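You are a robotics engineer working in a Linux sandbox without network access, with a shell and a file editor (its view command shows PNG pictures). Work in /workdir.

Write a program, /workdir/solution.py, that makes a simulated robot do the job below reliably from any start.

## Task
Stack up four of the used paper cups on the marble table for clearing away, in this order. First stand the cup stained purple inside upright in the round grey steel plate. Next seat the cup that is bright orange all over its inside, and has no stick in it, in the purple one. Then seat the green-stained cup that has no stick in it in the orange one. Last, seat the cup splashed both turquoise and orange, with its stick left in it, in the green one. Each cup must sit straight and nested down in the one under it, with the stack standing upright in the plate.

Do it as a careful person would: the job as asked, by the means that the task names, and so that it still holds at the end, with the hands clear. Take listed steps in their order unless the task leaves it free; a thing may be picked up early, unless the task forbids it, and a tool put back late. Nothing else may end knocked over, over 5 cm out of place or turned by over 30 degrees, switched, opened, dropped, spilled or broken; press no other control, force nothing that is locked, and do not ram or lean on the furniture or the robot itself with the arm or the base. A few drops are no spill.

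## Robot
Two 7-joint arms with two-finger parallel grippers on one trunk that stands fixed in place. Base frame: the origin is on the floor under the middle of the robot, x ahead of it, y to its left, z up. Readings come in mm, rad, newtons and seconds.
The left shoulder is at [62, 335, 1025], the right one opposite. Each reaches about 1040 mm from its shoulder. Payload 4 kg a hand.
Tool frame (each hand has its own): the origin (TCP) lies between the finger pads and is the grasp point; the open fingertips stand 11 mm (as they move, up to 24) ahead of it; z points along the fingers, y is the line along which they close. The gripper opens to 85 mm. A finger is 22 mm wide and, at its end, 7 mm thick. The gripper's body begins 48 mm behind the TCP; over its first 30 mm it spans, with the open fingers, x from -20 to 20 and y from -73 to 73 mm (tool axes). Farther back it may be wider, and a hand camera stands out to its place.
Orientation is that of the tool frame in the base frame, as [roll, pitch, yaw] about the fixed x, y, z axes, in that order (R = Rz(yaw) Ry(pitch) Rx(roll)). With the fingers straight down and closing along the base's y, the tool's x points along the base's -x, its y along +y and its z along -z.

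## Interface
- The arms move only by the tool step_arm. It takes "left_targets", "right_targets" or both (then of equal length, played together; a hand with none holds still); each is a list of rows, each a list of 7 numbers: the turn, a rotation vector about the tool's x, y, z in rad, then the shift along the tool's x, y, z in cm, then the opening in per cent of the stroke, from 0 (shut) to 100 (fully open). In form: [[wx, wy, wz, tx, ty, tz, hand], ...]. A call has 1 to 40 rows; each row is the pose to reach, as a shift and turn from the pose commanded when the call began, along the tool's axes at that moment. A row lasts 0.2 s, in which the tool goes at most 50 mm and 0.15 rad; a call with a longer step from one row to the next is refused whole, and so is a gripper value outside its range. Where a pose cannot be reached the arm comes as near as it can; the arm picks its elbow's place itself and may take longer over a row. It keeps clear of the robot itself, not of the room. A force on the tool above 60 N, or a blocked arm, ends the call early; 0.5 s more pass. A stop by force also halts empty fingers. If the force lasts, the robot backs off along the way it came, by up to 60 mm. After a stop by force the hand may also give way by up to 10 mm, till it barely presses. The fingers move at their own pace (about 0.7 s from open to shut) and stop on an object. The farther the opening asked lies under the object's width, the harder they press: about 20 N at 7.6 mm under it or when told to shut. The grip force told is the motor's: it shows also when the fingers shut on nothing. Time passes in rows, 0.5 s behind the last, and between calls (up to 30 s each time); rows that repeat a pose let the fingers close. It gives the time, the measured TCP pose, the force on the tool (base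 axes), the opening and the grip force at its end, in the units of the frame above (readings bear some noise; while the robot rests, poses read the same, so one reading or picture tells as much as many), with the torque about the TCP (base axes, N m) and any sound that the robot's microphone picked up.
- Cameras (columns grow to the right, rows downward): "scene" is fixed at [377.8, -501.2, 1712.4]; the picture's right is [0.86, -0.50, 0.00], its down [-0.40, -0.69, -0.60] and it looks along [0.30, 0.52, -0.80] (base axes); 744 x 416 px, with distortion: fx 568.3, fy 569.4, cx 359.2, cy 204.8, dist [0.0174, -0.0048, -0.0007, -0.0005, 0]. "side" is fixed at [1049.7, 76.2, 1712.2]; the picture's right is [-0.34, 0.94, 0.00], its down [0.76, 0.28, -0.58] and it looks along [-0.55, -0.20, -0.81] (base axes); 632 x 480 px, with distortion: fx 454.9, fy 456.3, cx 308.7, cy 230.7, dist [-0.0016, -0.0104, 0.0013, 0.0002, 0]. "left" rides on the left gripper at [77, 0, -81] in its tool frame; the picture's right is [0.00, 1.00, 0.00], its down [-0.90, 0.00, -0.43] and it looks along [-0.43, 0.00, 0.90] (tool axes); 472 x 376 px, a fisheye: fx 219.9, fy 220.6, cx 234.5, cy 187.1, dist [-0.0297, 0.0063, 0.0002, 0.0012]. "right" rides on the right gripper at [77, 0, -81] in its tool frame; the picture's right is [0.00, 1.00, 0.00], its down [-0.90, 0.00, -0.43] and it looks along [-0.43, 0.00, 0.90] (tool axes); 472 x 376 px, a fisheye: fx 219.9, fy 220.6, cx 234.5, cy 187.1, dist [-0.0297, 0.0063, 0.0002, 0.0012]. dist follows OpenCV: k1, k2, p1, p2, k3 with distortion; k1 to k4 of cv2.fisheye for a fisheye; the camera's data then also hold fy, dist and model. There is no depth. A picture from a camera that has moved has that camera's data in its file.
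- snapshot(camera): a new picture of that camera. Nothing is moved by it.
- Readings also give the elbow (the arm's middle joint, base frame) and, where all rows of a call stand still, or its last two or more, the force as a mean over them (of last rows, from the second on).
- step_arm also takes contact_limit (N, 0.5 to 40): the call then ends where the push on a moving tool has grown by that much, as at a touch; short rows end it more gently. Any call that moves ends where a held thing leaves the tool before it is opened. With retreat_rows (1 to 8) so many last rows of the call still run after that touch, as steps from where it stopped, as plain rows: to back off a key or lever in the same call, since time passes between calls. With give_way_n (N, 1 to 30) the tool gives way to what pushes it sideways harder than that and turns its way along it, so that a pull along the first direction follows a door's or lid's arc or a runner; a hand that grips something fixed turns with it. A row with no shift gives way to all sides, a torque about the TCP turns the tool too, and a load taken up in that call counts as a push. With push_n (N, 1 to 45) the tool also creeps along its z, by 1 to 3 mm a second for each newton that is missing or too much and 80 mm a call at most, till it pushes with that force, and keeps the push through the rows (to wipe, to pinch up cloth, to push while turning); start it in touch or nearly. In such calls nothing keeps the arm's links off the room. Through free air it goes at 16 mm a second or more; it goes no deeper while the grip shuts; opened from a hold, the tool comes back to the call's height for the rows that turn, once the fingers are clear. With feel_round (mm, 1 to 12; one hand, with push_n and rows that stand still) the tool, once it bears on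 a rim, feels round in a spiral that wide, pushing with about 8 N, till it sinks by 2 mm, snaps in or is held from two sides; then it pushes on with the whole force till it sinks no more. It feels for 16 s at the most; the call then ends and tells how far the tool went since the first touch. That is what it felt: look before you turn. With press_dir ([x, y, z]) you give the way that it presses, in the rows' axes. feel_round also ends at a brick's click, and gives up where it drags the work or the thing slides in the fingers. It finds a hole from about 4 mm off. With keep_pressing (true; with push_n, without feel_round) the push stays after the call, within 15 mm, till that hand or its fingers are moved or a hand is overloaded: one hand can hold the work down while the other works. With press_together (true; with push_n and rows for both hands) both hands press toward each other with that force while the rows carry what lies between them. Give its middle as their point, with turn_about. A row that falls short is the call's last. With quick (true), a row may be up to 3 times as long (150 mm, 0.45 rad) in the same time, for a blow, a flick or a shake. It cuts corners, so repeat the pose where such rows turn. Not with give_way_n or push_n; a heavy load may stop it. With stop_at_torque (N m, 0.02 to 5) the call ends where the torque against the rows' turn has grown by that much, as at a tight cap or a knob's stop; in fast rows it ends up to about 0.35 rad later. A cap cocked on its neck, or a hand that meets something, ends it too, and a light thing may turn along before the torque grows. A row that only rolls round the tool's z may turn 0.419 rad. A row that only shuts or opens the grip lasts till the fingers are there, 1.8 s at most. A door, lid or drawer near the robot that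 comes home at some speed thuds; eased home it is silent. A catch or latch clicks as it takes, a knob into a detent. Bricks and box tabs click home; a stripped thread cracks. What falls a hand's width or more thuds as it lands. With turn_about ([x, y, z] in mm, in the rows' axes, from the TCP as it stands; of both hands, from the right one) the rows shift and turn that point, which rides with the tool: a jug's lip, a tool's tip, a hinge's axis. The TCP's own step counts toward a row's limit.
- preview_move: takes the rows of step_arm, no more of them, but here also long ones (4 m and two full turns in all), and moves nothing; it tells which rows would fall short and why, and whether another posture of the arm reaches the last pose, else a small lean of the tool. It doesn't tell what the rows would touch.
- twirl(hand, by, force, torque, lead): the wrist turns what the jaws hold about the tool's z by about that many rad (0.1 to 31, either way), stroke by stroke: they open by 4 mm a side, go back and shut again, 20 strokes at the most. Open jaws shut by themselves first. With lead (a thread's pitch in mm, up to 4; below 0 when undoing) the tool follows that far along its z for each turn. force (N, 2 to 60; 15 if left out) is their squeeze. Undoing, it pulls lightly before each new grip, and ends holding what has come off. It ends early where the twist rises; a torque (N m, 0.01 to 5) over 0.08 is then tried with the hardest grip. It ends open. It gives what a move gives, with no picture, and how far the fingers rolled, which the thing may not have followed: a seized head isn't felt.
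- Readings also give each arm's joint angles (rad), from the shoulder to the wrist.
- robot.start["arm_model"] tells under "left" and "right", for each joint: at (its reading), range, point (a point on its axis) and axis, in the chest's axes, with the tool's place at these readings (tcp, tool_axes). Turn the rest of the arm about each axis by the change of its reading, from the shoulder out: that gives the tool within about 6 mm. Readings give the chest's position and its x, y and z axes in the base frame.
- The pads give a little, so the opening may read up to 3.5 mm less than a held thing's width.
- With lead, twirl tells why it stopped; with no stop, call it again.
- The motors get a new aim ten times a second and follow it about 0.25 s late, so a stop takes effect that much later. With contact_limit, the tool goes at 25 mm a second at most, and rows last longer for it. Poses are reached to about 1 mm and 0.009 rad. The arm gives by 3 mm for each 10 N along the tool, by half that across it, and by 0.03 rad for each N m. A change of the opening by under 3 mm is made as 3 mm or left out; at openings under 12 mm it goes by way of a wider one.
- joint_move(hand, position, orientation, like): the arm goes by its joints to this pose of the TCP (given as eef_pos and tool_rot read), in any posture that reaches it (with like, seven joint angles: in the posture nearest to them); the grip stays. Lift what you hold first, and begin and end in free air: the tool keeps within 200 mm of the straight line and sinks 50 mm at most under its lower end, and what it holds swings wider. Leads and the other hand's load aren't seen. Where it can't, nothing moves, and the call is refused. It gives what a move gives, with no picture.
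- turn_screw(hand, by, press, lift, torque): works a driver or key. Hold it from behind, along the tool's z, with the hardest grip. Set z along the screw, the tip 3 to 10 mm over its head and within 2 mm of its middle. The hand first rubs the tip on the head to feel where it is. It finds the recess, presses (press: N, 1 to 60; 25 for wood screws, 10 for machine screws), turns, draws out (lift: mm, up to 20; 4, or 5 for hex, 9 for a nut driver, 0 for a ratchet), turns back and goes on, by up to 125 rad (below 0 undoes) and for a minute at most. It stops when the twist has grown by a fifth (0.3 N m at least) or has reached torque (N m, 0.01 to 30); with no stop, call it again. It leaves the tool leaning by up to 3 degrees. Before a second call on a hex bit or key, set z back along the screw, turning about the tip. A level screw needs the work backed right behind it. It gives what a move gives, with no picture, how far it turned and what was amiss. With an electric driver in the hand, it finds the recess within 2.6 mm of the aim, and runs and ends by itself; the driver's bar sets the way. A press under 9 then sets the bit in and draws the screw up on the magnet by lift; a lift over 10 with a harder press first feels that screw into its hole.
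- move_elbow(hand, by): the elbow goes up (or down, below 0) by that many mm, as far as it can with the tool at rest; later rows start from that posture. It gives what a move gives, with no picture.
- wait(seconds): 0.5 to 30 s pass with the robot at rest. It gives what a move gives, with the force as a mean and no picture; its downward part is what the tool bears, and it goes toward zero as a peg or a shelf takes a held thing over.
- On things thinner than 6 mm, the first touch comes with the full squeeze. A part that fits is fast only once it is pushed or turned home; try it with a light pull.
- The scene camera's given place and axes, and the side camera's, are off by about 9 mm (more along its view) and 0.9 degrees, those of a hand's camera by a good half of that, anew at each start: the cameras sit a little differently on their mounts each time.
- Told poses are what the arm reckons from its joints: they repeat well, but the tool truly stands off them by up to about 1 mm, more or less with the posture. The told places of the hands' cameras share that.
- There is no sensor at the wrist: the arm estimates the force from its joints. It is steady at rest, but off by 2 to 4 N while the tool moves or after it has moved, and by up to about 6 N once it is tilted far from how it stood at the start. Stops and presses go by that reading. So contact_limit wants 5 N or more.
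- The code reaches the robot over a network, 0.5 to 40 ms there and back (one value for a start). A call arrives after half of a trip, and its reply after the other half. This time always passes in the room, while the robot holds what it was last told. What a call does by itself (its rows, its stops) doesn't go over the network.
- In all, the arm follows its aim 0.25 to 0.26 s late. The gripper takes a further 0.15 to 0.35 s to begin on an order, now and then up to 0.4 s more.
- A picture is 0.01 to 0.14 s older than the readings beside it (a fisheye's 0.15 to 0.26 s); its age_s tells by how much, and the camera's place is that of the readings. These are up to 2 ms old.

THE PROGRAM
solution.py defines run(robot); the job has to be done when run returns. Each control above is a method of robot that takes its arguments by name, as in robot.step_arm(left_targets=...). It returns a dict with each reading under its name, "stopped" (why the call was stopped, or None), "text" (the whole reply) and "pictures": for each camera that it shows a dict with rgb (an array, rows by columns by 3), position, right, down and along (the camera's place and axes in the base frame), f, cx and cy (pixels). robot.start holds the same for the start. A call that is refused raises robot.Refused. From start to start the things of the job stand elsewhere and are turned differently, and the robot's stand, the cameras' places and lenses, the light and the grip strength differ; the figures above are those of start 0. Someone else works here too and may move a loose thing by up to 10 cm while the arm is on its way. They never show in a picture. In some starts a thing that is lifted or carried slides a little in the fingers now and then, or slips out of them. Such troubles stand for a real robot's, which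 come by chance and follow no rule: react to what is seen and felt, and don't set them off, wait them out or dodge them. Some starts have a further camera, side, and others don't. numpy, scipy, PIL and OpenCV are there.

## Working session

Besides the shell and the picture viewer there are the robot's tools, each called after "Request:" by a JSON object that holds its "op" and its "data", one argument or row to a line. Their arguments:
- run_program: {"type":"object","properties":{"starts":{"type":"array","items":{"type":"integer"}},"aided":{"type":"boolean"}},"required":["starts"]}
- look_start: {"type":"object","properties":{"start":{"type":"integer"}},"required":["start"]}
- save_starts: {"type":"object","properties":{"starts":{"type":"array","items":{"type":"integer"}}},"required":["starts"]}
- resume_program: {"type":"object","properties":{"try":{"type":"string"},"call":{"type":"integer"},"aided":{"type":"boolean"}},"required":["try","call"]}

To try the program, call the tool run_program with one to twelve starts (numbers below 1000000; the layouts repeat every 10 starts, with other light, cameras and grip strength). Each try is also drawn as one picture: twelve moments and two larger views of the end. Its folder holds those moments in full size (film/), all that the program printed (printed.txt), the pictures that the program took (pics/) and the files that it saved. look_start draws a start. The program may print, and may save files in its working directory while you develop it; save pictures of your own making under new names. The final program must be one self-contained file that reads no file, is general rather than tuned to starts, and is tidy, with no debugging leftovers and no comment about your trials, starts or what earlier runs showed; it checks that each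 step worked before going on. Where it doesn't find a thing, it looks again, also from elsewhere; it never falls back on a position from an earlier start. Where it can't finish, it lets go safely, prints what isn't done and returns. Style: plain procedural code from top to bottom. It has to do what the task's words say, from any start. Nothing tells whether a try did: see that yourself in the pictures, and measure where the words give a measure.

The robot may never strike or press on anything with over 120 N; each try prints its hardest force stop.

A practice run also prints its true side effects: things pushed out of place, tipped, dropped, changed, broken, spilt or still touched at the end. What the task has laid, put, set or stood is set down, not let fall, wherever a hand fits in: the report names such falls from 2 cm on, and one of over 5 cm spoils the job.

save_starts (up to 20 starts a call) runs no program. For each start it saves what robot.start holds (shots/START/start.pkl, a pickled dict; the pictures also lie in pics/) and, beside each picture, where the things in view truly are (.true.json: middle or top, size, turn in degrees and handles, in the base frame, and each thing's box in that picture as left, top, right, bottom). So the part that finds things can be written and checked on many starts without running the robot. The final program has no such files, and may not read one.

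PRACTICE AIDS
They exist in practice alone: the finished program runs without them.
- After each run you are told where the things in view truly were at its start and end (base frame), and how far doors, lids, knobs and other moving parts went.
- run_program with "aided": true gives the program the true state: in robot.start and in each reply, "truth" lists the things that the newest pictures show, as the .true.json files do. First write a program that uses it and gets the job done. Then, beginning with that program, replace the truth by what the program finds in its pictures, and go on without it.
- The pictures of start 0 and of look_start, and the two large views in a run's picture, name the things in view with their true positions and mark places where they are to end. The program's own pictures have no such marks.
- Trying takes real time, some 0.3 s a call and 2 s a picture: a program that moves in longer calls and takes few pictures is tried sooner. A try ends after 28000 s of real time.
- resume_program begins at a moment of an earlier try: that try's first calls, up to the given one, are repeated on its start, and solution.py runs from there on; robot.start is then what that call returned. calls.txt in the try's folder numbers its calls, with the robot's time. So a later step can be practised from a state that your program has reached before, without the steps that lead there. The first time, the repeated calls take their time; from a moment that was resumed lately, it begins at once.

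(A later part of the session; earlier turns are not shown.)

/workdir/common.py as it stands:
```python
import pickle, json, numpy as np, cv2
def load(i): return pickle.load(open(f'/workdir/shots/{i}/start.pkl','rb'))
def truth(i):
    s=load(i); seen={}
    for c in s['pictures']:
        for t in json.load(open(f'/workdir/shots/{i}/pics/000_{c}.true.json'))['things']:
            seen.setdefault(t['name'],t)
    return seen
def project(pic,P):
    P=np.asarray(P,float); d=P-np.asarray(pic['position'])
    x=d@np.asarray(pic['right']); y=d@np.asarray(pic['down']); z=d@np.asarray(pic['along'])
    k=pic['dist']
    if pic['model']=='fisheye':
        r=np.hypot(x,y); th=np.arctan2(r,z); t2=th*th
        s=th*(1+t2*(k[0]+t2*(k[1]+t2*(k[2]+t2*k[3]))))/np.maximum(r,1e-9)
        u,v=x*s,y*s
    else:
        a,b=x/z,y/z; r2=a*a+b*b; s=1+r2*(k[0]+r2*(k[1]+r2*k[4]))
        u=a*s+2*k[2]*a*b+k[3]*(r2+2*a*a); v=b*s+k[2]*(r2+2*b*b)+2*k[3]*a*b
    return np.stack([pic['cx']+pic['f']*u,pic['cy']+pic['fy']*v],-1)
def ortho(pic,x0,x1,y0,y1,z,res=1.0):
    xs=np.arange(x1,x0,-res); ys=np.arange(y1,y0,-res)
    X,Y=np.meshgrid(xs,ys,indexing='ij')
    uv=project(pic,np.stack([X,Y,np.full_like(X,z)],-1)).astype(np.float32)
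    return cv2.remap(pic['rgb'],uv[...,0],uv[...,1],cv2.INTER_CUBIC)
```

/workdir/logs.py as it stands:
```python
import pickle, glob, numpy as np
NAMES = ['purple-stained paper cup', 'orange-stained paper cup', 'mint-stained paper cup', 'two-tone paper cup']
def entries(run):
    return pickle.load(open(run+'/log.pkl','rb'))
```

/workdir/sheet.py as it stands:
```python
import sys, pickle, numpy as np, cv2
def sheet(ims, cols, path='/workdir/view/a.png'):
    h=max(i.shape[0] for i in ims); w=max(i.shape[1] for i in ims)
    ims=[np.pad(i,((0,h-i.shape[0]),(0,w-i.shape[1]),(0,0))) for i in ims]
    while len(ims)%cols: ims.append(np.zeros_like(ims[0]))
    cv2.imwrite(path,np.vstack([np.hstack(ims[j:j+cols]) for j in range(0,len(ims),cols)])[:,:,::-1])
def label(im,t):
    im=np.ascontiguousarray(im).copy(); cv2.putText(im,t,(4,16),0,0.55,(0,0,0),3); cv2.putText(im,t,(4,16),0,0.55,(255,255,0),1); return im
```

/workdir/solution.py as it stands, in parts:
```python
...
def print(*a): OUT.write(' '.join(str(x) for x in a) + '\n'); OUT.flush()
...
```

```bash
cd /workdir && cat > sfm.py <<'EOF'
import glob, os, pickle, numpy as np, cv2
from scipy.spatial.transform import Rotation as Rot
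from scipy.optimize import least_squares
from scipy.ndimage import map_coordinates
from common import load
from logs import entries
K=dict(f=219.9,fy=220.6,cx=234.5,cy=187.1,k=[-0.0297,0.0063,0.0002,0.0012])
A0=np.array([[0,1,0],[-0.9026,0,-0.4305],[-0.4305,0,0.9026]]); C0=np.array([77,0,-82.])
def cam(q): return C0+q[:3], Rot.from_rotvec(q[3:6]).as_matrix()@A0
def proj(q,P):
    C,A=cam(q); d=(P-C)@A.T; r=np.hypot(d[...,0],d[...,1]); th=np.arctan2(r,d[...,2]); t2=th*th; k=K['k']
    s=th*(1+t2*(k[0]+t2*(k[1]+t2*(k[2]+t2*k[3]))))/r
    return np.stack([K['cx']+K['f']*d[...,0]*s,K['cy']+K['fy']*d[...,1]*s],-1)
def back(q,uv,axis,val):
    C,A=cam(q); m=(np.array(uv,float)-[K['cx'],K['cy']])/[K['f'],K['fy']]; td=np.hypot(*m); th=td; k=K['k']
    for _ in range(10): t2=th*th; th=td/(1+t2*(k[0]+t2*(k[1]+t2*(k[2]+t2*k[3]))))
    d=np.array([*(m/td*np.sin(th)),np.cos(th)])@A
    return C+d*(val-C[axis])/d[axis]
def samples(seg,n=6):
    t=np.linspace(0,1,n)[None,:,None]
    P=(seg[:,:1]*(1-t)+seg[:,1:]*t).reshape(-1,3); D=np.repeat(seg[:,1]-seg[:,0],n,0); D=D/np.linalg.norm(D,axis=1)[:,None]
    return np.vstack([P,P*[1,-1,1]]),np.vstack([D,-D*[1,-1,1]])
def normals(q,P,D):
    uv=proj(q,P); t=proj(q,P+0.5*D)-uv; t/=np.linalg.norm(t,axis=1)[:,None]
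    return uv,np.stack([t[:,1],-t[:,0]],1)
def samp(g,uv): return map_coordinates(g,[uv[...,1],uv[...,0]],order=1,mode='nearest')
def edges(g,uv,n,span):
    s=np.arange(-span,span+.01,.25); pts=uv[:,None]+s[None,:,None]*n[:,None]
    d=samp(g,pts+n[:,None]*.75)-samp(g,pts-n[:,None]*.75)
    w=np.clip(d-0.5*d.max(1,keepdims=True),0,None); o=(w*s).sum(1)/(w.sum(1)+1e-9)
    return uv+o[:,None]*n, d.max(1)
def fit(g,seg,q=None):
    P,D=samples(seg)
    if q is None:
        best=-1e9; _,n=normals(np.zeros(6),P,D)
        r=np.arange(-12,12.1,1.5); G=np.stack(np.meshgrid(r,r,r),-1).reshape(-1,3)
        uv=proj(np.zeros(6),P[None]-G[:,None]); gb=cv2.GaussianBlur(g,(0,0),1.2)
        sc=np.clip(samp(gb,uv+2*n)-samp(gb,uv-2*n),-30,60).sum(1); q=np.r_[G[sc.argmax()],0,0,0,0]
    for span in (4,3,2,2):
        uv,n=normals(q,P,D); E,st=edges(g,uv,n,span); w=np.clip(st/25,0,1)
        f=lambda q: np.r_[w*(((proj(q,P)-E)*n).sum(1)+q[6])/0.3,q[:3]/5,q[3:6]/0.006,q[6]/0.4]
        s=least_squares(f,q,loss='soft_l1',x_scale=[1,1,1,.01,.01,.01,1]); q=s.x
    return q,E,n,w,np.sqrt(np.mean((s.fun[:len(E)]*.3)**2))
def grey(ims): return np.max([cv2.cvtColor(i,cv2.COLOR_RGB2GRAY) for i in ims],0).astype(np.float32)
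def run_images():
    out={}
    for run in sorted(glob.glob('runs/00[56]_*')):
        L=entries(run); out[run]=grey([e[2]['pictures']['left']['rgb'] for e in L if e[1]=='left' and e[0] in('over','overb','above1','above2')])
    return out
if __name__=='__main__':
    G=run_images()
    pk={(11,-42.6,11):(150.5,219.5),(-11,-42.6,11):(158.5,249),(-11,-42.6,-26.5):(139,299.5),(11,-42.6,-26.5):(122,268.5),(11,42.6,11):(317.5,219.5),(-11,42.6,11):(311,249),(-11,42.6,-26.5):(330,301),(11,42.6,-26.5):(346.5,269.5)}
    s=least_squares(lambda q:np.r_[(proj(q,np.array(list(pk)))-np.array(list(pk.values()))).ravel(),q[3:]/0.005],np.zeros(6)); q=s.x; print(q.round(3),s.fun.round(1))
    picks=[((140,220),(148,220),0,11),((152.5,225),(157.3,243),1,-42.6),((156.3,256),(141,294),1,-42.6),((124.5,235),(109,259),0,6),
           ((133,316),(149,342),0,-15),((183,330.3),(203,332),2,-48),((210,333.3),(228,338.2),2,-48),((163,341.5),(176,337.5),2,-56)]
    seg=np.array([[back(q,a,ax,v),back(q,b,ax,v)] for a,b,ax,v in picks])
    seg[3]=seg[3][::-1].copy()
    print(seg.round(1).reshape(-1,6))
    pickle.dump(seg,open('seg0.pkl','wb'))
    for r,g in G.items():
        q,E,n,w,rms=fit(g,seg); print(r,q[:3].round(1),np.degrees(q[3:6]).round(2),q[6].round(2),round(rms,2))
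EOF
python3 sfm.py
```

```text
[-7.026e+00  2.140e-01  4.099e+00 -2.000e-03  2.000e-03  1.000e-03] [ 0.5 -2.6  0.4  0.4 -0.2  2.4  0.9  0.4  0.4 -2.4 -1.1  0.6 -0.3  1.3
 -0.9 -0.2 -0.5  0.3  0.3]
[[ 11.  -47.7   7.7  11.  -43.3   8. ]
 [  6.2 -42.6  10.6  -6.3 -42.6  11.1]
 [-11.1 -42.6   5.4 -10.4 -42.6 -22.2]
 [  6.  -55.7 -17.6   6.  -55.3   0.7]
 [-15.  -45.1 -32.5 -15.  -34.3 -44.2]
 [  9.4 -14.9 -48.    9.4  -9.  -48. ]
 [  8.7  -7.  -48.    5.5  -1.8 -48. ]
 [ 17.  -17.7 -56.   21.  -13.4 -56. ]]
runs/005_start12 [-9.5 -1.1  7.1] [-2.85 -0.16 -0.11] 1.13 0.6
runs/005_start13 [-1.2  1.   1.1] [-0.61 -0.39  0.04] 0.48 0.53
runs/005_start4 [-5.6 -0.7  2.8] [-0.25 -0.27 -0.05] 0.47 0.72
runs/005_start5 [-8.1  0.7  4.4] [-0.5   0.36 -0.05] 0.72 0.52
runs/005_start6 [-0.2 -3.8  4.8] [-1.15 -0.64 -0.3 ] 0.77 0.44
runs/005_start7 [ 1.9  2.6 -6. ] [ 2.78 -0.28 -0.07] -0.16 0.93
runs/005_start8 [-6.9  1.4  3.7] [-0.83 -0.39  0.05] 0.76 0.6
runs/005_start9 [ 4.6  0.7 -3. ] [-0.17  0.24  0.4 ] 0.61 0.54
runs/006_start10 [-4.1  5.6  4.3] [-1.66 -0.86  0.02] 0.73 0.5
runs/006_start11 [ 1.6 -3.  -2.8] [ 0.9   0.39 -0.15] 0.22 0.59
runs/006_start14 [ 4.3 -1.8 -2. ] [-0.75 -0.39  0.4 ] 0.59 0.4
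runs/006_start15 [ 1.9  2.2 -2.2] [ 0.19 -0.45 -0.16] 0.56 0.57
runs/006_start16 [-1.8  3.4  2.3] [-1.59 -0.49 -0.24] 0.7 0.55
runs/006_start17 [ 4.4 -4.2  5.4] [-0.09 -0.4   0.69] 0.46 0.59
runs/006_start18 [-3.8  3.2  2.2] [-0.9  -0.59  0.97] 0.77 0.45
runs/006_start19 [-1.9 -1.4  0.3] [ 0.93  0.5  -0.12] 0.35 0.72
runs/006_start20 [-7.4 -0.4  4. ] [-1.04  0.03 -0.01] 0.64 0.57
runs/006_start21 [-1.1  0.8  3. ] [-1.36 -0.42 -0.01] 0.86 0.44
runs/006_start22 [-5.5  3.9  3.9] [-0.81 -0.68 -0.71] 0.53 0.61
runs/006_start23 [ 2.5  0.7 -2.8] [ 1.83 -0.83 -0.15] 0.08 0.91
```

```bash
cd /workdir && cat > data.py <<'EOF'
import glob, pickle, numpy as np, cv2
from scipy.spatial.transform import Rotation as Rot
from logs import *
from common import project
import sfm
def corrected(e,q):
    p=dict(e[2]['pictures']['left']); s=e[3]
    T=np.array(s['left_eef_pos']); R=Rot.from_euler('xyz',s['left_tool_rot']).as_matrix()
    C,A=sfm.cam(q); p['position']=T+R@C; p['right'],p['down'],p['along']=A@R.T
    return p
def polar(pic,c,r0,r1,n=180,dr=0.25):
    a=np.arange(n)*2*np.pi/n; r=np.arange(r0,r1,dr)
    P=np.stack([c[0]+r[:,None]*np.cos(a),c[1]+r[:,None]*np.sin(a),np.full((len(r),n),c[2])],-1)
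    uv=project(pic,P).astype(np.float32)
    return cv2.remap(pic['rgb'],uv[...,0],uv[...,1],cv2.INTER_CUBIC)
EOF
python3 -c "
from data import *
from sheet import *
seg=pickle.load(open('seg0.pkl','rb')); G=sfm.run_images(); ims=[]
for run in ('runs/006_start15','runs/006_start20'):
    q=sfm.fit(G[run],seg)[0]; L=entries(run)
    for tag in ('near','up','before'):
        for k in range(4):
            e=[e for e in L if e[1]=='left' and e[0]==tag+str(k)][-1]
            n=NAMES[k-1] if tag=='before' else NAMES[k]
            if tag=='before' and k==0: c=np.array(e[4]['steel plate']['centre'])+[0,0,9]; im=polar(corrected(e,q),c,78,100,360)
            else: c=np.array(e[4][n]['centre'])+[0,0,41]; im=polar(corrected(e,q),c,25,47,360)
            im=im[::-1].copy(); im[44,::8]=(0,0,255); ims.append(np.pad(im,((2,2),(2,2),(0,0))))
sheet(ims,4)
"
```

```text
(no output)
```

View /workdir/view/a.png

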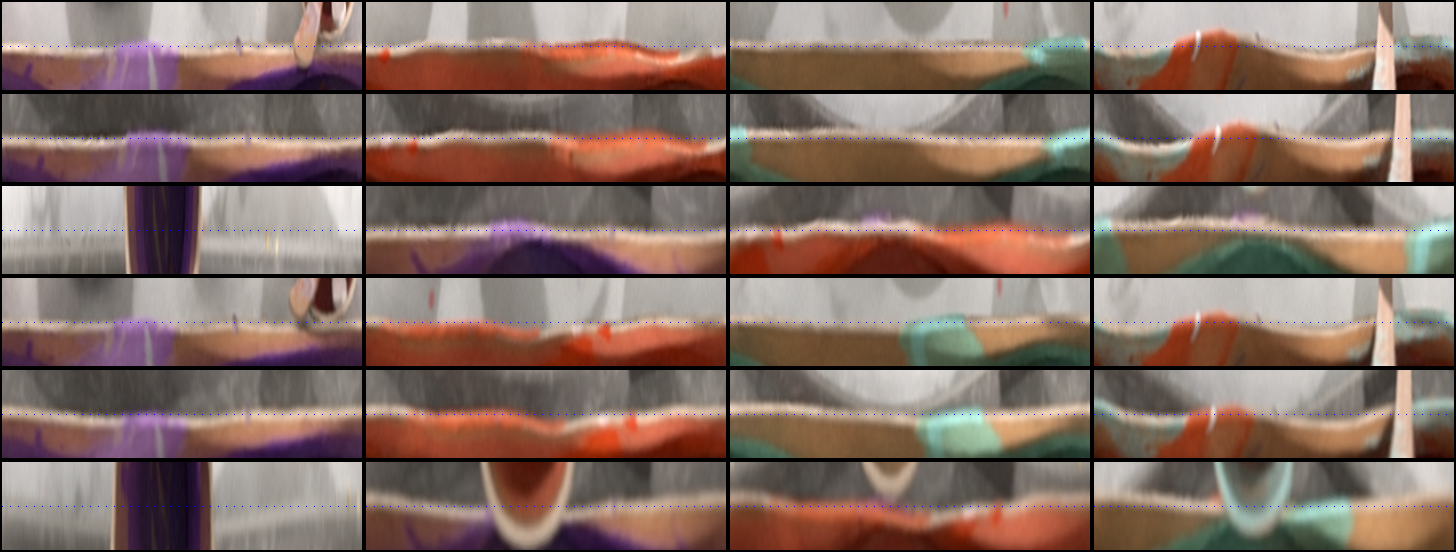

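```bash
cd /workdir && cat > vis.py <<'EOF'
import cv2
import numpy as np
from scipy.optimize import least_squares
from scipy.spatial.transform import Rotation

RIM = 36.0


def balance(rgb):
    img = rgb.astype(np.float32)
    top, low = img.max(2), img.min(2)
    marble = (top > 100) & (top - low < 0.22 * top)
    if marble.sum() < 500:
        return img / 220
    clear = marble & (top < 248)
    tones = img[clear if clear.sum() > 500 else marble]
    cast = np.median(tones / tones.mean(1, keepdims=True), 0)
    return img / (cast * np.percentile(img[marble].mean(1), 60)).astype(np.float32)


def make_view(pic):
    return dict(pos=np.array(pic['position'], float), axes=np.array([pic['right'], pic['down'], pic['along']], float),
                focal=np.array([pic['f'], pic.get('fy', pic['f'])]), centre=np.array([pic['cx'], pic['cy']]),
                dist=np.array(pic.get('dist', np.zeros(5)), float), fisheye=pic.get('model') == 'fisheye',
                img=balance(pic['rgb']), free=np.ones(pic['rgb'].shape[:2], np.float32))


def project(view, points):
    x, y, z = np.moveaxis((points - view['pos']) @ view['axes'].T, -1, 0)
    k = view['dist']
    if view['fisheye']:
        r = np.maximum(np.hypot(x, y), 1e-9)
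        t = np.arctan2(r, z)
        s = t * (1 + t * t * (k[0] + t * t * (k[1] + t * t * (k[2] + t * t * k[3])))) / r
        u, v = x * s, y * s
    else:
        a, b = np.clip(x / np.maximum(z, 1.0), -1.5, 1.5), np.clip(y / np.maximum(z, 1.0), -1.5, 1.5)
        r = a * a + b * b
        s = 1 + r * (k[0] + r * (k[1] + r * k[4]))
        u = a * s + 2 * k[2] * a * b + k[3] * (r + 2 * a * a)
        v = b * s + 2 * k[3] * a * b + k[2] * (r + 2 * b * b)
    return np.stack([u, v], -1) * view['focal'] + view['centre']


def pick(image, pixels):
    grid = pixels.reshape(-1, pixels.shape[-2], 2).astype(np.float32)
    out = cv2.remap(image, grid[..., 0], grid[..., 1], cv2.INTER_LINEAR)
    return out.reshape(pixels.shape[:-1] + image.shape[2:])


def sample(view, points):
    pixels = project(view, points)
    return pick(view['img'], pixels), pick(view['free'], pixels) > 0.99


def spokes(count):
    angle = np.arange(count) * 2 * np.pi / count
    return np.stack([np.cos(angle), np.sin(angle), 0 * angle], -1)


def saturation(colour):
    return (colour.max(-1) - colour.min(-1)) / (colour.max(-1) + 0.12)


def best_ring(gain, stiffness):
    count, size = gain.shape
    jump = stiffness * (np.arange(size)[:, None] - np.arange(size)) ** 2
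    total, trail = np.zeros(size), []
    for i in range(2 * count):
        options = total[None] - jump
        trail.append(options.argmax(1))
        total = options.max(1) + gain[i % count]
    path = [int(total.argmax())]
    for back in trail[:0:-1]:
        path.append(back[path[-1]])
    return np.roll(path[::-1][count // 2:count // 2 + count], count // 2)


def fit_rim(view, centre, spans=(9, 5)):
    centre = np.array(centre, float)
    out, radius = spokes(90), RIM
    for span in spans:
        radii = radius + np.arange(-span - 4, span + 1.6, 0.4)
        colour, free = sample(view, centre + out[:, None] * radii[:, None])
        tint = np.minimum(saturation(colour) / 0.22, 1)
        step = colour[:, 4:] - colour[:, :-4]
        edge = np.tanh(np.linalg.norm(step, axis=-1) / 0.25) + 1.2 * np.clip(tint[:, :-4] - tint[:, 4:], 0, 0.7)
        lip = np.tanh(np.maximum(step.mean(-1), 0) / 0.12)
        seen = free[:, 4:] & free[:, :-4]
        gain = (edge[:, 6:] + 0.8 * lip[:, :-6]) * (seen[:, 6:] & seen[:, :-6])
        radii = radii[8:-2]
        index = best_ring(gain - 0.004 * (radii - radius) ** 2, 0.06)
        strength = gain[np.arange(90), index]
        points = centre + out * radii[index, None]
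        weight = np.clip(strength, 0, 0.8) / 0.8
        found = least_squares(lambda c: np.append(weight * (np.linalg.norm(points[:, :2] - c[:2], axis=1) - c[2]), 0.5 * (c[2] - RIM)),
                              [centre[0], centre[1], radius], loss='soft_l1', f_scale=2.0)
        centre[:2], radius = found.x[:2], found.x[2]
    miss = np.abs(np.linalg.norm(points[:, :2] - centre[:2], axis=1) - radius)
    visible = sample(view, centre + out * radius)[1]
    support = np.sum(weight * (miss < 3.2)) / max(visible.sum(), 45)
    return dict(centre=centre, radius=radius, support=support, visible=visible.mean(), points=points, weight=weight)
EOF
cat > joint.py <<'EOF'
import sys
from data import *
import vis
from sfm import *
seg=pickle.load(open(sys.argv[1],'rb')); G=run_images(); runs=list(G); LL={r:[e for e in entries(r) if e[1]=='left'] for r in runs}
for it in range(2):
    Q=[];OB=[];RO=[]
    for ri,r in enumerate(runs):
        q,E,n,w,rms=fit(G[r],seg); Q.append(q); OB.append((E,n,w)); ro=[]
        for e in LL[r]:
            if e[0][:-1] in('above','near','up') or e[0]=='overb':
                k=1 if e[0]=='overb' else int(e[0][-1]); t=e[4][NAMES[k]]
                if t['tilt']>1: continue
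                c=np.array(t['centre'])+[0,0,40.]
                v=vis.make_view(corrected(e,q)); f=vis.fit_rim(v,c)
                if f['support']<.8 or np.linalg.norm(f['centre']-c)>7: continue
                s=e[3]; T=np.array(s['left_eef_pos']); R=Rot.from_euler('xyz',s['left_tool_rot']).as_matrix()
                ring=f['centre']+vis.spokes(8)*f['radius']
                ro.append((k,T,R,c,(ring-v['pos'])@v['axes'].T,e[0]))
        RO.append([np.array([x[i] for x in ro]) for i in range(6)])
    def rimres(q,ro,rad):
        k,T,R,c,d,_=ro; C,A=cam(q); o=T+R@C; dw=np.einsum('nij,nkj->nki',R,d@A)
        P=o[:,None]+dw*((c[:,2]-o[:,2])[:,None]/dw[...,2])[...,None]; m=P.mean(1)
        return np.c_[(m-c)[:,:2],np.linalg.norm(P-m[:,None],axis=2).mean(1)-rad[k]]
    ns=seg.size
    def res(x):
        sg=x[:ns].reshape(seg.shape); rad=x[ns:ns+4]; qs=x[ns+4:].reshape(-1,7); P,D=samples(sg); out=[(sg-seg).ravel()/3]
        for q,(E,n,w),ro in zip(qs,OB,RO):
            out+=[w*(((proj(q,P)-E)*n).sum(1)+q[6])/0.3,q[:3]/4,q[3:6]/0.006,[q[6]/0.5],(rimres(q,ro,rad)/[1,1,.6]).ravel()]
        return np.concatenate(out)
    s=least_squares(res,np.r_[seg.ravel(),[36]*4,np.ravel(Q)],loss='soft_l1',x_scale=np.r_[np.ones(ns+4),np.tile([1,1,1,.01,.01,.01,.3],len(runs))],max_nfev=15)
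    seg=s.x[:ns].reshape(seg.shape); rad=s.x[ns:ns+4]; qs=s.x[ns+4:].reshape(-1,7)
print(seg.round(1).reshape(-1,6),rad.round(2)); pickle.dump(seg,open('seg1.pkl','wb'))
al=[]
for r,q,ro in zip(runs,qs,RO):
    q2,E,n,w,rms=fit(G[r],seg); e=rimres(q2,ro,rad); al.append(e)
    print(r[5:],q2[:3].round(1),np.degrees(q2[3:6]).round(2),q2[6].round(2),round(rms,2),'d',(q2-q)[:3].round(1),'err',e.mean(0).round(1),np.abs(e).max(0).round(1),len(e))
al=np.vstack(al); print(al.mean(0),al.std(0))
EOF
time python3 joint.py seg0.pkl
```

```text
[[  9.5 -47.3  10.5   9.7 -43.1   9.9]
 [  1.2 -42.1  12.4  -8.4 -42.   10.9]
 [-10.8 -42.1   2.8 -11.5 -42.4 -26.8]
 [  5.8 -56.2 -24.6   6.1 -55.5  -1.4]
 [ 24.1 -46.2 -29.2  -6.8 -35.9 -38.7]
 [  8.7 -16.9 -46.1   9.  -13.9 -46.2]
 [  9.1 -10.4 -45.7   9.1   1.2 -48.6]
 [  6.6 -23.  -51.6   6.5 -20.  -49.2]] [35.35 36.1  36.49 35.7 ]
005_start12 [-6.6 -1.3 10.6] [-0.12 -0.23 -0.11] 0.11 0.48 d [0.4 0.  0.1] err [ 0.5  1.2 -0.2] [2.5 3.1 1.2] 9
005_start13 [-1.   1.3  3.5] [ 0.07 -0.25  0.03] -0.13 0.47 d [0.3 0.  0.2] err [-0.8  0.3 -0.2] [3.3 3.6 1.1] 10
005_start4 [-6.9 -1.   4.4] [-0.65 -0.41  0.01] 0.07 0.38 d [0.3 0.  0.1] err [0.7 0.4 0.1] [2.2 2.  1.2] 8
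005_start5 [-7.8  1.   6.6] [ 0.23  0.49 -0.1 ] 0.07 0.41 d [ 0.4 -0.1  0.1] err [-1.1 -0.1  0.1] [2.3 1.4 0.9] 8
005_start6 [ 0.8 -3.1  7.6] [ 0.12 -0.39 -0.38] 0.03 0.43 d [ 0.2 -0.   0.1] err [-0.5 -0.3 -0.1] [2.  1.  0.8] 8
005_start7 [-2.3  3.7 -5.4] [ 0.68  0.06 -0.42] -0.08 0.43 d [0.6 0.2 0.1] err [-0.5  1.3  0. ] [1.8 2.5 1.4] 8
005_start8 [-6.5  1.8  6.1] [-0.04 -0.15 -0.01] 0.13 0.39 d [ 0.4 -0.   0.1] err [-0.6 -0.6  0.1] [1.8 2.  1.1] 6
005_start9 [ 4.6  0.8 -0.8] [0.28 0.27 0.39] 0.07 0.45 d [ 0.4 -0.1  0.2] err [-0.7 -0.8 -0.1] [2.6 1.7 1.2] 9
006_start10 [-2.8  7.2  7.4] [-0.03 -0.19 -0.14] -0.04 0.48 d [0.3 0.2 0.2] err [-0.3  0.7  0. ] [1.9 2.  1.3] 13
006_start11 [ 0.2 -4.  -1.4] [ 0.4  -0.01  0.01] -0.17 0.54 d [ 0.4 -0.1  0.1] err [-0.   0.8  0. ] [1.6 2.2 0.8] 11
006_start14 [ 5.1 -2.5  0.6] [ 0.27 -0.62  0.53] -0.04 0.51 d [0.3 0.  0.1] err [-0.2  0.2 -0.1] [1.9 2.1 1.3] 17
006_start15 [ 1.2  3.1 -0.5] [ 0.14 -0.1  -0.36] 0.05 0.45 d [0.4 0.1 0.1] err [-0.1  0.2  0.3] [1.2 2.2 1.2] 13
006_start16 [-0.4  4.4  5.4] [-0.02 -0.05 -0.34] -0.11 0.51 d [0.3 0.  0.1] err [-0.8 -0.1  0.3] [2.3 1.1 1.3] 13
006_start17 [ 4.2 -2.1  7.5] [0.27 0.48 0.39] -0.13 0.46 d [0.1 0.  0.1] err [-0.7  0.5 -0.1] [2.1 1.8 0.9] 13
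006_start18 [-3.   4.4  4.8] [ 0.21 -0.08  0.82] 0.02 0.43 d [0.2 0.1 0.1] err [0.3 0.4 0.3] [1.2 2.2 1.3] 13
006_start19 [-3.4 -1.8  1.8] [ 0.37  0.34 -0.1 ] 0.02 0.38 d [ 0.3 -0.   0.1] err [-0.4  0.6  0.1] [1.8 2.  1.2] 13
006_start20 [-6.7 -0.6  6.4] [-0.02 -0.06  0.02] -0.06 0.39 d [0.3 0.  0.1] err [-0.2  0.6  0. ] [1.8 1.8 1.5] 15
006_start21 [1.1 1.  6.4] [ 0.67 -0.31 -0.03] 0.01 0.44 d [0.2 0.  0.1] err [0.7 0.7 0. ] [1.9 1.6 1. ] 12
006_start22 [-5.2  5.2  6.3] [-0.02 -0.1  -0.9 ] -0.14 0.46 d [0.2 0.1 0.1] err [1.6 0.9 0.3] [4.2 2.3 1.2] 14
006_start23 [-0.5  1.1 -1.9] [ 0.35 -0.73 -0.3 ] -0.05 0.44 d [0.4 0.  0.2] err [-0.6  0.5  0.2] [1.3 1.5 1.1] 11
[-0.1437225   0.42107837  0.05823854] [1.09934721 0.98967902 0.54875216]
real	0m38.336s
user	0m41.198s
sys	0m1.799s
```

```bash
cd /workdir && ls && cat vis.py && cat sfm.py && cat exp_head.py
```

```text
common.py
data.py
exp_head.py
joint.py
logs.py
pics
runs
seg0.pkl
seg1.pkl
sfm.py
sheet.py
shots
solution.py
start0
view
vis.py
import cv2
import numpy as np
from scipy.optimize import least_squares
from scipy.spatial.transform import Rotation

RIM = 36.0


def balance(rgb):
    img = rgb.astype(np.float32)
    top, low = img.max(2), img.min(2)
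    marble = (top > 100) & (top - low < 0.22 * top)
    if marble.sum() < 500:
        return img / 220
    clear = marble & (top < 248)
    tones = img[clear if clear.sum() > 500 else marble]
    cast = np.median(tones / tones.mean(1, keepdims=True), 0)
    return img / (cast * np.percentile(img[marble].mean(1), 60)).astype(np.float32)


def make_view(pic):
    return dict(pos=np.array(pic['position'], float), axes=np.array([pic['right'], pic['down'], pic['along']], float),
                focal=np.array([pic['f'], pic.get('fy', pic['f'])]), centre=np.array([pic['cx'], pic['cy']]),
                dist=np.array(pic.get('dist', np.zeros(5)), float), fisheye=pic.get('model') == 'fisheye',
                img=balance(pic['rgb']), free=np.ones(pic['rgb'].shape[:2], np.float32))


def project(view, points):
    x, y, z = np.moveaxis((points - view['pos']) @ view['axes'].T, -1, 0)
    k = view['dist']
    if view['fisheye']:
        r = np.maximum(np.hypot(x, y), 1e-9)
        t = np.arctan2(r, z)
        s = t * (1 + t * t * (k[0] + t * t * (k[1] + t * t * (k[2] + t * t * k[3])))) / r
        u, v = x * s, y * s
    else:
        a, b = np.clip(x / np.maximum(z, 1.0), -1.5, 1.5), np.clip(y / np.maximum(z, 1.0), -1.5, 1.5)
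        r = a * a + b * b
        s = 1 + r * (k[0] + r * (k[1] + r * k[4]))
        u = a * s + 2 * k[2] * a * b + k[3] * (r + 2 * a * a)
        v = b * s + 2 * k[3] * a * b + k[2] * (r + 2 * b * b)
    return np.stack([u, v], -1) * view['focal'] + view['centre']


def pick(image, pixels):
    grid = pixels.reshape(-1, pixels.shape[-2], 2).astype(np.float32)
    out = cv2.remap(image, grid[..., 0], grid[..., 1], cv2.INTER_LINEAR)
    return out.reshape(pixels.shape[:-1] + image.shape[2:])


def sample(view, points):
    pixels = project(view, points)
    return pick(view['img'], pixels), pick(view['free'], pixels) > 0.99


def spokes(count):
    angle = np.arange(count) * 2 * np.pi / count
    return np.stack([np.cos(angle), np.sin(angle), 0 * angle], -1)


def saturation(colour):
    return (colour.max(-1) - colour.min(-1)) / (colour.max(-1) + 0.12)


def best_ring(gain, stiffness):
    count, size = gain.shape
    jump = stiffness * (np.arange(size)[:, None] - np.arange(size)) ** 2
    total, trail = np.zeros(size), []
    for i in range(2 * count):
        options = total[None] - jump
        trail.append(options.argmax(1))
        total = options.max(1) + gain[i % count]
    path = [int(total.argmax())]
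    for back in trail[:0:-1]:
        path.append(back[path[-1]])
    return np.roll(path[::-1][count // 2:count // 2 + count], count // 2)


def fit_rim(view, centre, spans=(9, 5)):
    centre = np.array(centre, float)
    out, radius = spokes(90), RIM
    for span in spans:
        radii = radius + np.arange(-span - 4, span + 1.6, 0.4)
        colour, free = sample(view, centre + out[:, None] * radii[:, None])
        tint = np.minimum(saturation(colour) / 0.22, 1)
        step = colour[:, 4:] - colour[:, :-4]
        edge = np.tanh(np.linalg.norm(step, axis=-1) / 0.25) + 1.2 * np.clip(tint[:, :-4] - tint[:, 4:], 0, 0.7)
        lip = np.tanh(np.maximum(step.mean(-1), 0) / 0.12)
        seen = free[:, 4:] & free[:, :-4]
        gain = (edge[:, 6:] + 0.8 * lip[:, :-6]) * (seen[:, 6:] & seen[:, :-6])
        radii = radii[8:-2]
        index = best_ring(gain - 0.004 * (radii - radius) ** 2, 0.06)
        strength = gain[np.arange(90), index]
        points = centre + out * radii[index, None]
        weight = np.clip(strength, 0, 0.8) / 0.8
        found = least_squares(lambda c: np.append(weight * (np.linalg.norm(points[:, :2] - c[:2], axis=1) - c[2]), 0.5 * (c[2] - RIM)),
                              [centre[0], centre[1], radius], loss='soft_l1', f_scale=2.0)
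        centre[:2], radius = found.x[:2], found.x[2]
    miss = np.abs(np.linalg.norm(points[:, :2] - centre[:2], axis=1) - radius)
    visible = sample(view, centre + out * radius)[1]
    support = np.sum(weight * (miss < 3.2)) / max(visible.sum(), 45)
    return dict(centre=centre, radius=radius, support=support, visible=visible.mean(), points=points, weight=weight)
import glob, os, pickle, numpy as np, cv2
from scipy.spatial.transform import Rotation as Rot
from scipy.optimize import least_squares
from scipy.ndimage import map_coordinates
from common import load
from logs import entries
K=dict(f=219.9,fy=220.6,cx=234.5,cy=187.1,k=[-0.0297,0.0063,0.0002,0.0012])
A0=np.array([[0,1,0],[-0.9026,0,-0.4305],[-0.4305,0,0.9026]]); C0=np.array([77,0,-82.])
def cam(q): return C0+q[:3], Rot.from_rotvec(q[3:6]).as_matrix()@A0
def proj(q,P):
    C,A=cam(q); d=(P-C)@A.T; r=np.hypot(d[...,0],d[...,1]); th=np.arctan2(r,d[...,2]); t2=th*th; k=K['k']
    s=th*(1+t2*(k[0]+t2*(k[1]+t2*(k[2]+t2*k[3]))))/r
    return np.stack([K['cx']+K['f']*d[...,0]*s,K['cy']+K['fy']*d[...,1]*s],-1)
def back(q,uv,axis,val):
    C,A=cam(q); m=(np.array(uv,float)-[K['cx'],K['cy']])/[K['f'],K['fy']]; td=np.hypot(*m); th=td; k=K['k']
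    for _ in range(10): t2=th*th; th=td/(1+t2*(k[0]+t2*(k[1]+t2*(k[2]+t2*k[3]))))
    d=np.array([*(m/td*np.sin(th)),np.cos(th)])@A
    return C+d*(val-C[axis])/d[axis]
def samples(seg,n=6):
    t=np.linspace(0,1,n)[None,:,None]
    P=(seg[:,:1]*(1-t)+seg[:,1:]*t).reshape(-1,3); D=np.repeat(seg[:,1]-seg[:,0],n,0); D=D/np.linalg.norm(D,axis=1)[:,None]
    return np.vstack([P,P*[1,-1,1]]),np.vstack([D,-D*[1,-1,1]])
def normals(q,P,D):
    uv=proj(q,P); t=proj(q,P+0.5*D)-uv; t/=np.linalg.norm(t,axis=1)[:,None]
    return uv,np.stack([t[:,1],-t[:,0]],1)
def samp(g,uv): return map_coordinates(g,[uv[...,1],uv[...,0]],order=1,mode='nearest')
def edges(g,uv,n,span):
    s=np.arange(-span,span+.01,.25); pts=uv[:,None]+s[None,:,None]*n[:,None]
    d=samp(g,pts+n[:,None]*.75)-samp(g,pts-n[:,None]*.75)
    w=np.clip(d-0.5*d.max(1,keepdims=True),0,None); o=(w*s).sum(1)/(w.sum(1)+1e-9)
    return uv+o[:,None]*n, d.max(1)
def fit(g,seg,q=None):
    P,D=samples(seg)
    if q is None:
        best=-1e9; _,n=normals(np.zeros(6),P,D)
        r=np.arange(-12,12.1,1.5); G=np.stack(np.meshgrid(r,r,r),-1).reshape(-1,3)
        uv=proj(np.zeros(6),P[None]-G[:,None]); gb=cv2.GaussianBlur(g,(0,0),1.2)
        sc=np.clip(samp(gb,uv+2*n)-samp(gb,uv-2*n),-30,60).sum(1); q=np.r_[G[sc.argmax()],0,0,0,0]
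    for span in (4,3,2,2):
        uv,n=normals(q,P,D); E,st=edges(g,uv,n,span); w=np.clip(st/25,0,1)
        f=lambda q: np.r_[w*(((proj(q,P)-E)*n).sum(1)+q[6])/0.3,q[:3]/5,q[3:6]/0.006,q[6]/0.4]
        s=least_squares(f,q,loss='soft_l1',x_scale=[1,1,1,.01,.01,.01,1]); q=s.x
    return q,E,n,w,np.sqrt(np.mean((s.fun[:len(E)]*.3)**2))
def grey(ims): return np.max([cv2.cvtColor(i,cv2.COLOR_RGB2GRAY) for i in ims],0).astype(np.float32)
def run_images():
    out={}
    for run in sorted(glob.glob('runs/00[56]_*')):
        L=entries(run); out[run]=grey([e[2]['pictures']['left']['rgb'] for e in L if e[1]=='left' and e[0] in('over','overb','above1','above2')])
    return out
if __name__=='__main__':
    G=run_images()
    pk={(11,-42.6,11):(150.5,219.5),(-11,-42.6,11):(158.5,249),(-11,-42.6,-26.5):(139,299.5),(11,-42.6,-26.5):(122,268.5),(11,42.6,11):(317.5,219.5),(-11,42.6,11):(311,249),(-11,42.6,-26.5):(330,301),(11,42.6,-26.5):(346.5,269.5)}
    s=least_squares(lambda q:np.r_[(proj(q,np.array(list(pk)))-np.array(list(pk.values()))).ravel(),q[3:]/0.005],np.zeros(6)); q=s.x; print(q.round(3),s.fun.round(1))
    picks=[((140,220),(148,220),0,11),((152.5,225),(157.3,243),1,-42.6),((156.3,256),(141,294),1,-42.6),((124.5,235),(109,259),0,6),
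           ((133,316),(149,342),0,-15),((183,330.3),(203,332),2,-48),((210,333.3),(228,338.2),2,-48),((163,341.5),(176,337.5),2,-56)]
    seg=np.array([[back(q,a,ax,v),back(q,b,ax,v)] for a,b,ax,v in picks])
    seg[3]=seg[3][::-1].copy()
    print(seg.round(1).reshape(-1,6))
    pickle.dump(seg,open('seg0.pkl','wb'))
    for r,g in G.items():
        q,E,n,w,rms=fit(g,seg); print(r,q[:3].round(1),np.degrees(q[3:6]).round(2),q[6].round(2),round(rms,2))
import numpy as np, pickle, time
from scipy.spatial.transform import Rotation as Rot

SH = np.array([62., 335., 1025.])
S = {}
LOG = []

def note(r, tag=''):
    S['r'] = r
    for t in r.get('truth', []) or []:
        if isinstance(t, dict): S.setdefault('T', {})[t['name']] = t
    print(tag, r['time_s'], r['left_eef_pos'], r['left_tool_rot'], 'F', r['left_wrist_force'], 'op', r['left_opening'], r['left_grasp_force'], r['stopped'])
    return r

def pose(hand):
    r = S['r']
    return np.array(r[hand + '_eef_pos']), Rot.from_euler('xyz', r[hand + '_tool_rot']).as_matrix()

def frame(psi, th):
    h = np.array([np.cos(psi), np.sin(psi), 0]); up = np.array([0, 0, 1.])
    z = np.sin(th) * h - np.cos(th) * up; x = np.cos(th) * h + np.sin(th) * up
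    return np.column_stack([x, np.cross(z, x), z])

def move(robot, way, op, hand='left', step=35., tag='', **kw):
    way = list(way) + [way[-1]] * kw.pop('rest', 0)
    p0, R0 = pose(hand); rows = []; p, R = p0, R0
    for p1, R1 in way:
        p1 = np.asarray(p1, float)
        w = Rot.from_matrix(R.T @ R1).as_rotvec()
        n = int(max(1, np.ceil(np.linalg.norm(p1 - p) / step), np.ceil(np.linalg.norm(w) / 0.13)))
        for k in range(1, n + 1):
            Rk = R @ Rot.from_rotvec(w * k / n).as_matrix()
            rows.append([*Rot.from_matrix(R0.T @ Rk).as_rotvec(), *(R0.T @ (p + (p1 - p) * k / n - p0) / 10), op / 0.85])
        p, R = p1, R1
    rows = [[float(v) for v in r] for r in rows]
    return note(robot.step_arm(**{hand + '_targets': rows}, **kw), tag)

def aim(p):
    d = p - SH; psi = np.arctan2(d[1], d[0])
    for th in np.radians(np.arange(20, 60, 1)):
        R = frame(psi, th)
        if np.linalg.norm(p - 310 * R[:, 2] - SH) < 715: break
    return psi, th

def snap(robot, tag, cams=('left',)):
    for c in cams:
        r = robot.snapshot(camera=c)
        for t in r.get('truth', []) or []:
            S.setdefault('T', {})[t['name']] = t
        LOG.append((tag, c, r, {k: v for k, v in S['r'].items() if k != 'pictures'}, dict(S['T'])))
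    print('      ', tag, ' | '.join('%s %s t%d y%d' % (n[:3], [int(v) for v in S['T'][n]['centre']], S['T'][n]['tilt'], S['T'][n]['yaw']) for n in NAMES))

NAMES = ['purple-stained paper cup', 'orange-stained paper cup', 'mint-stained paper cup', 'two-tone paper cup']
```

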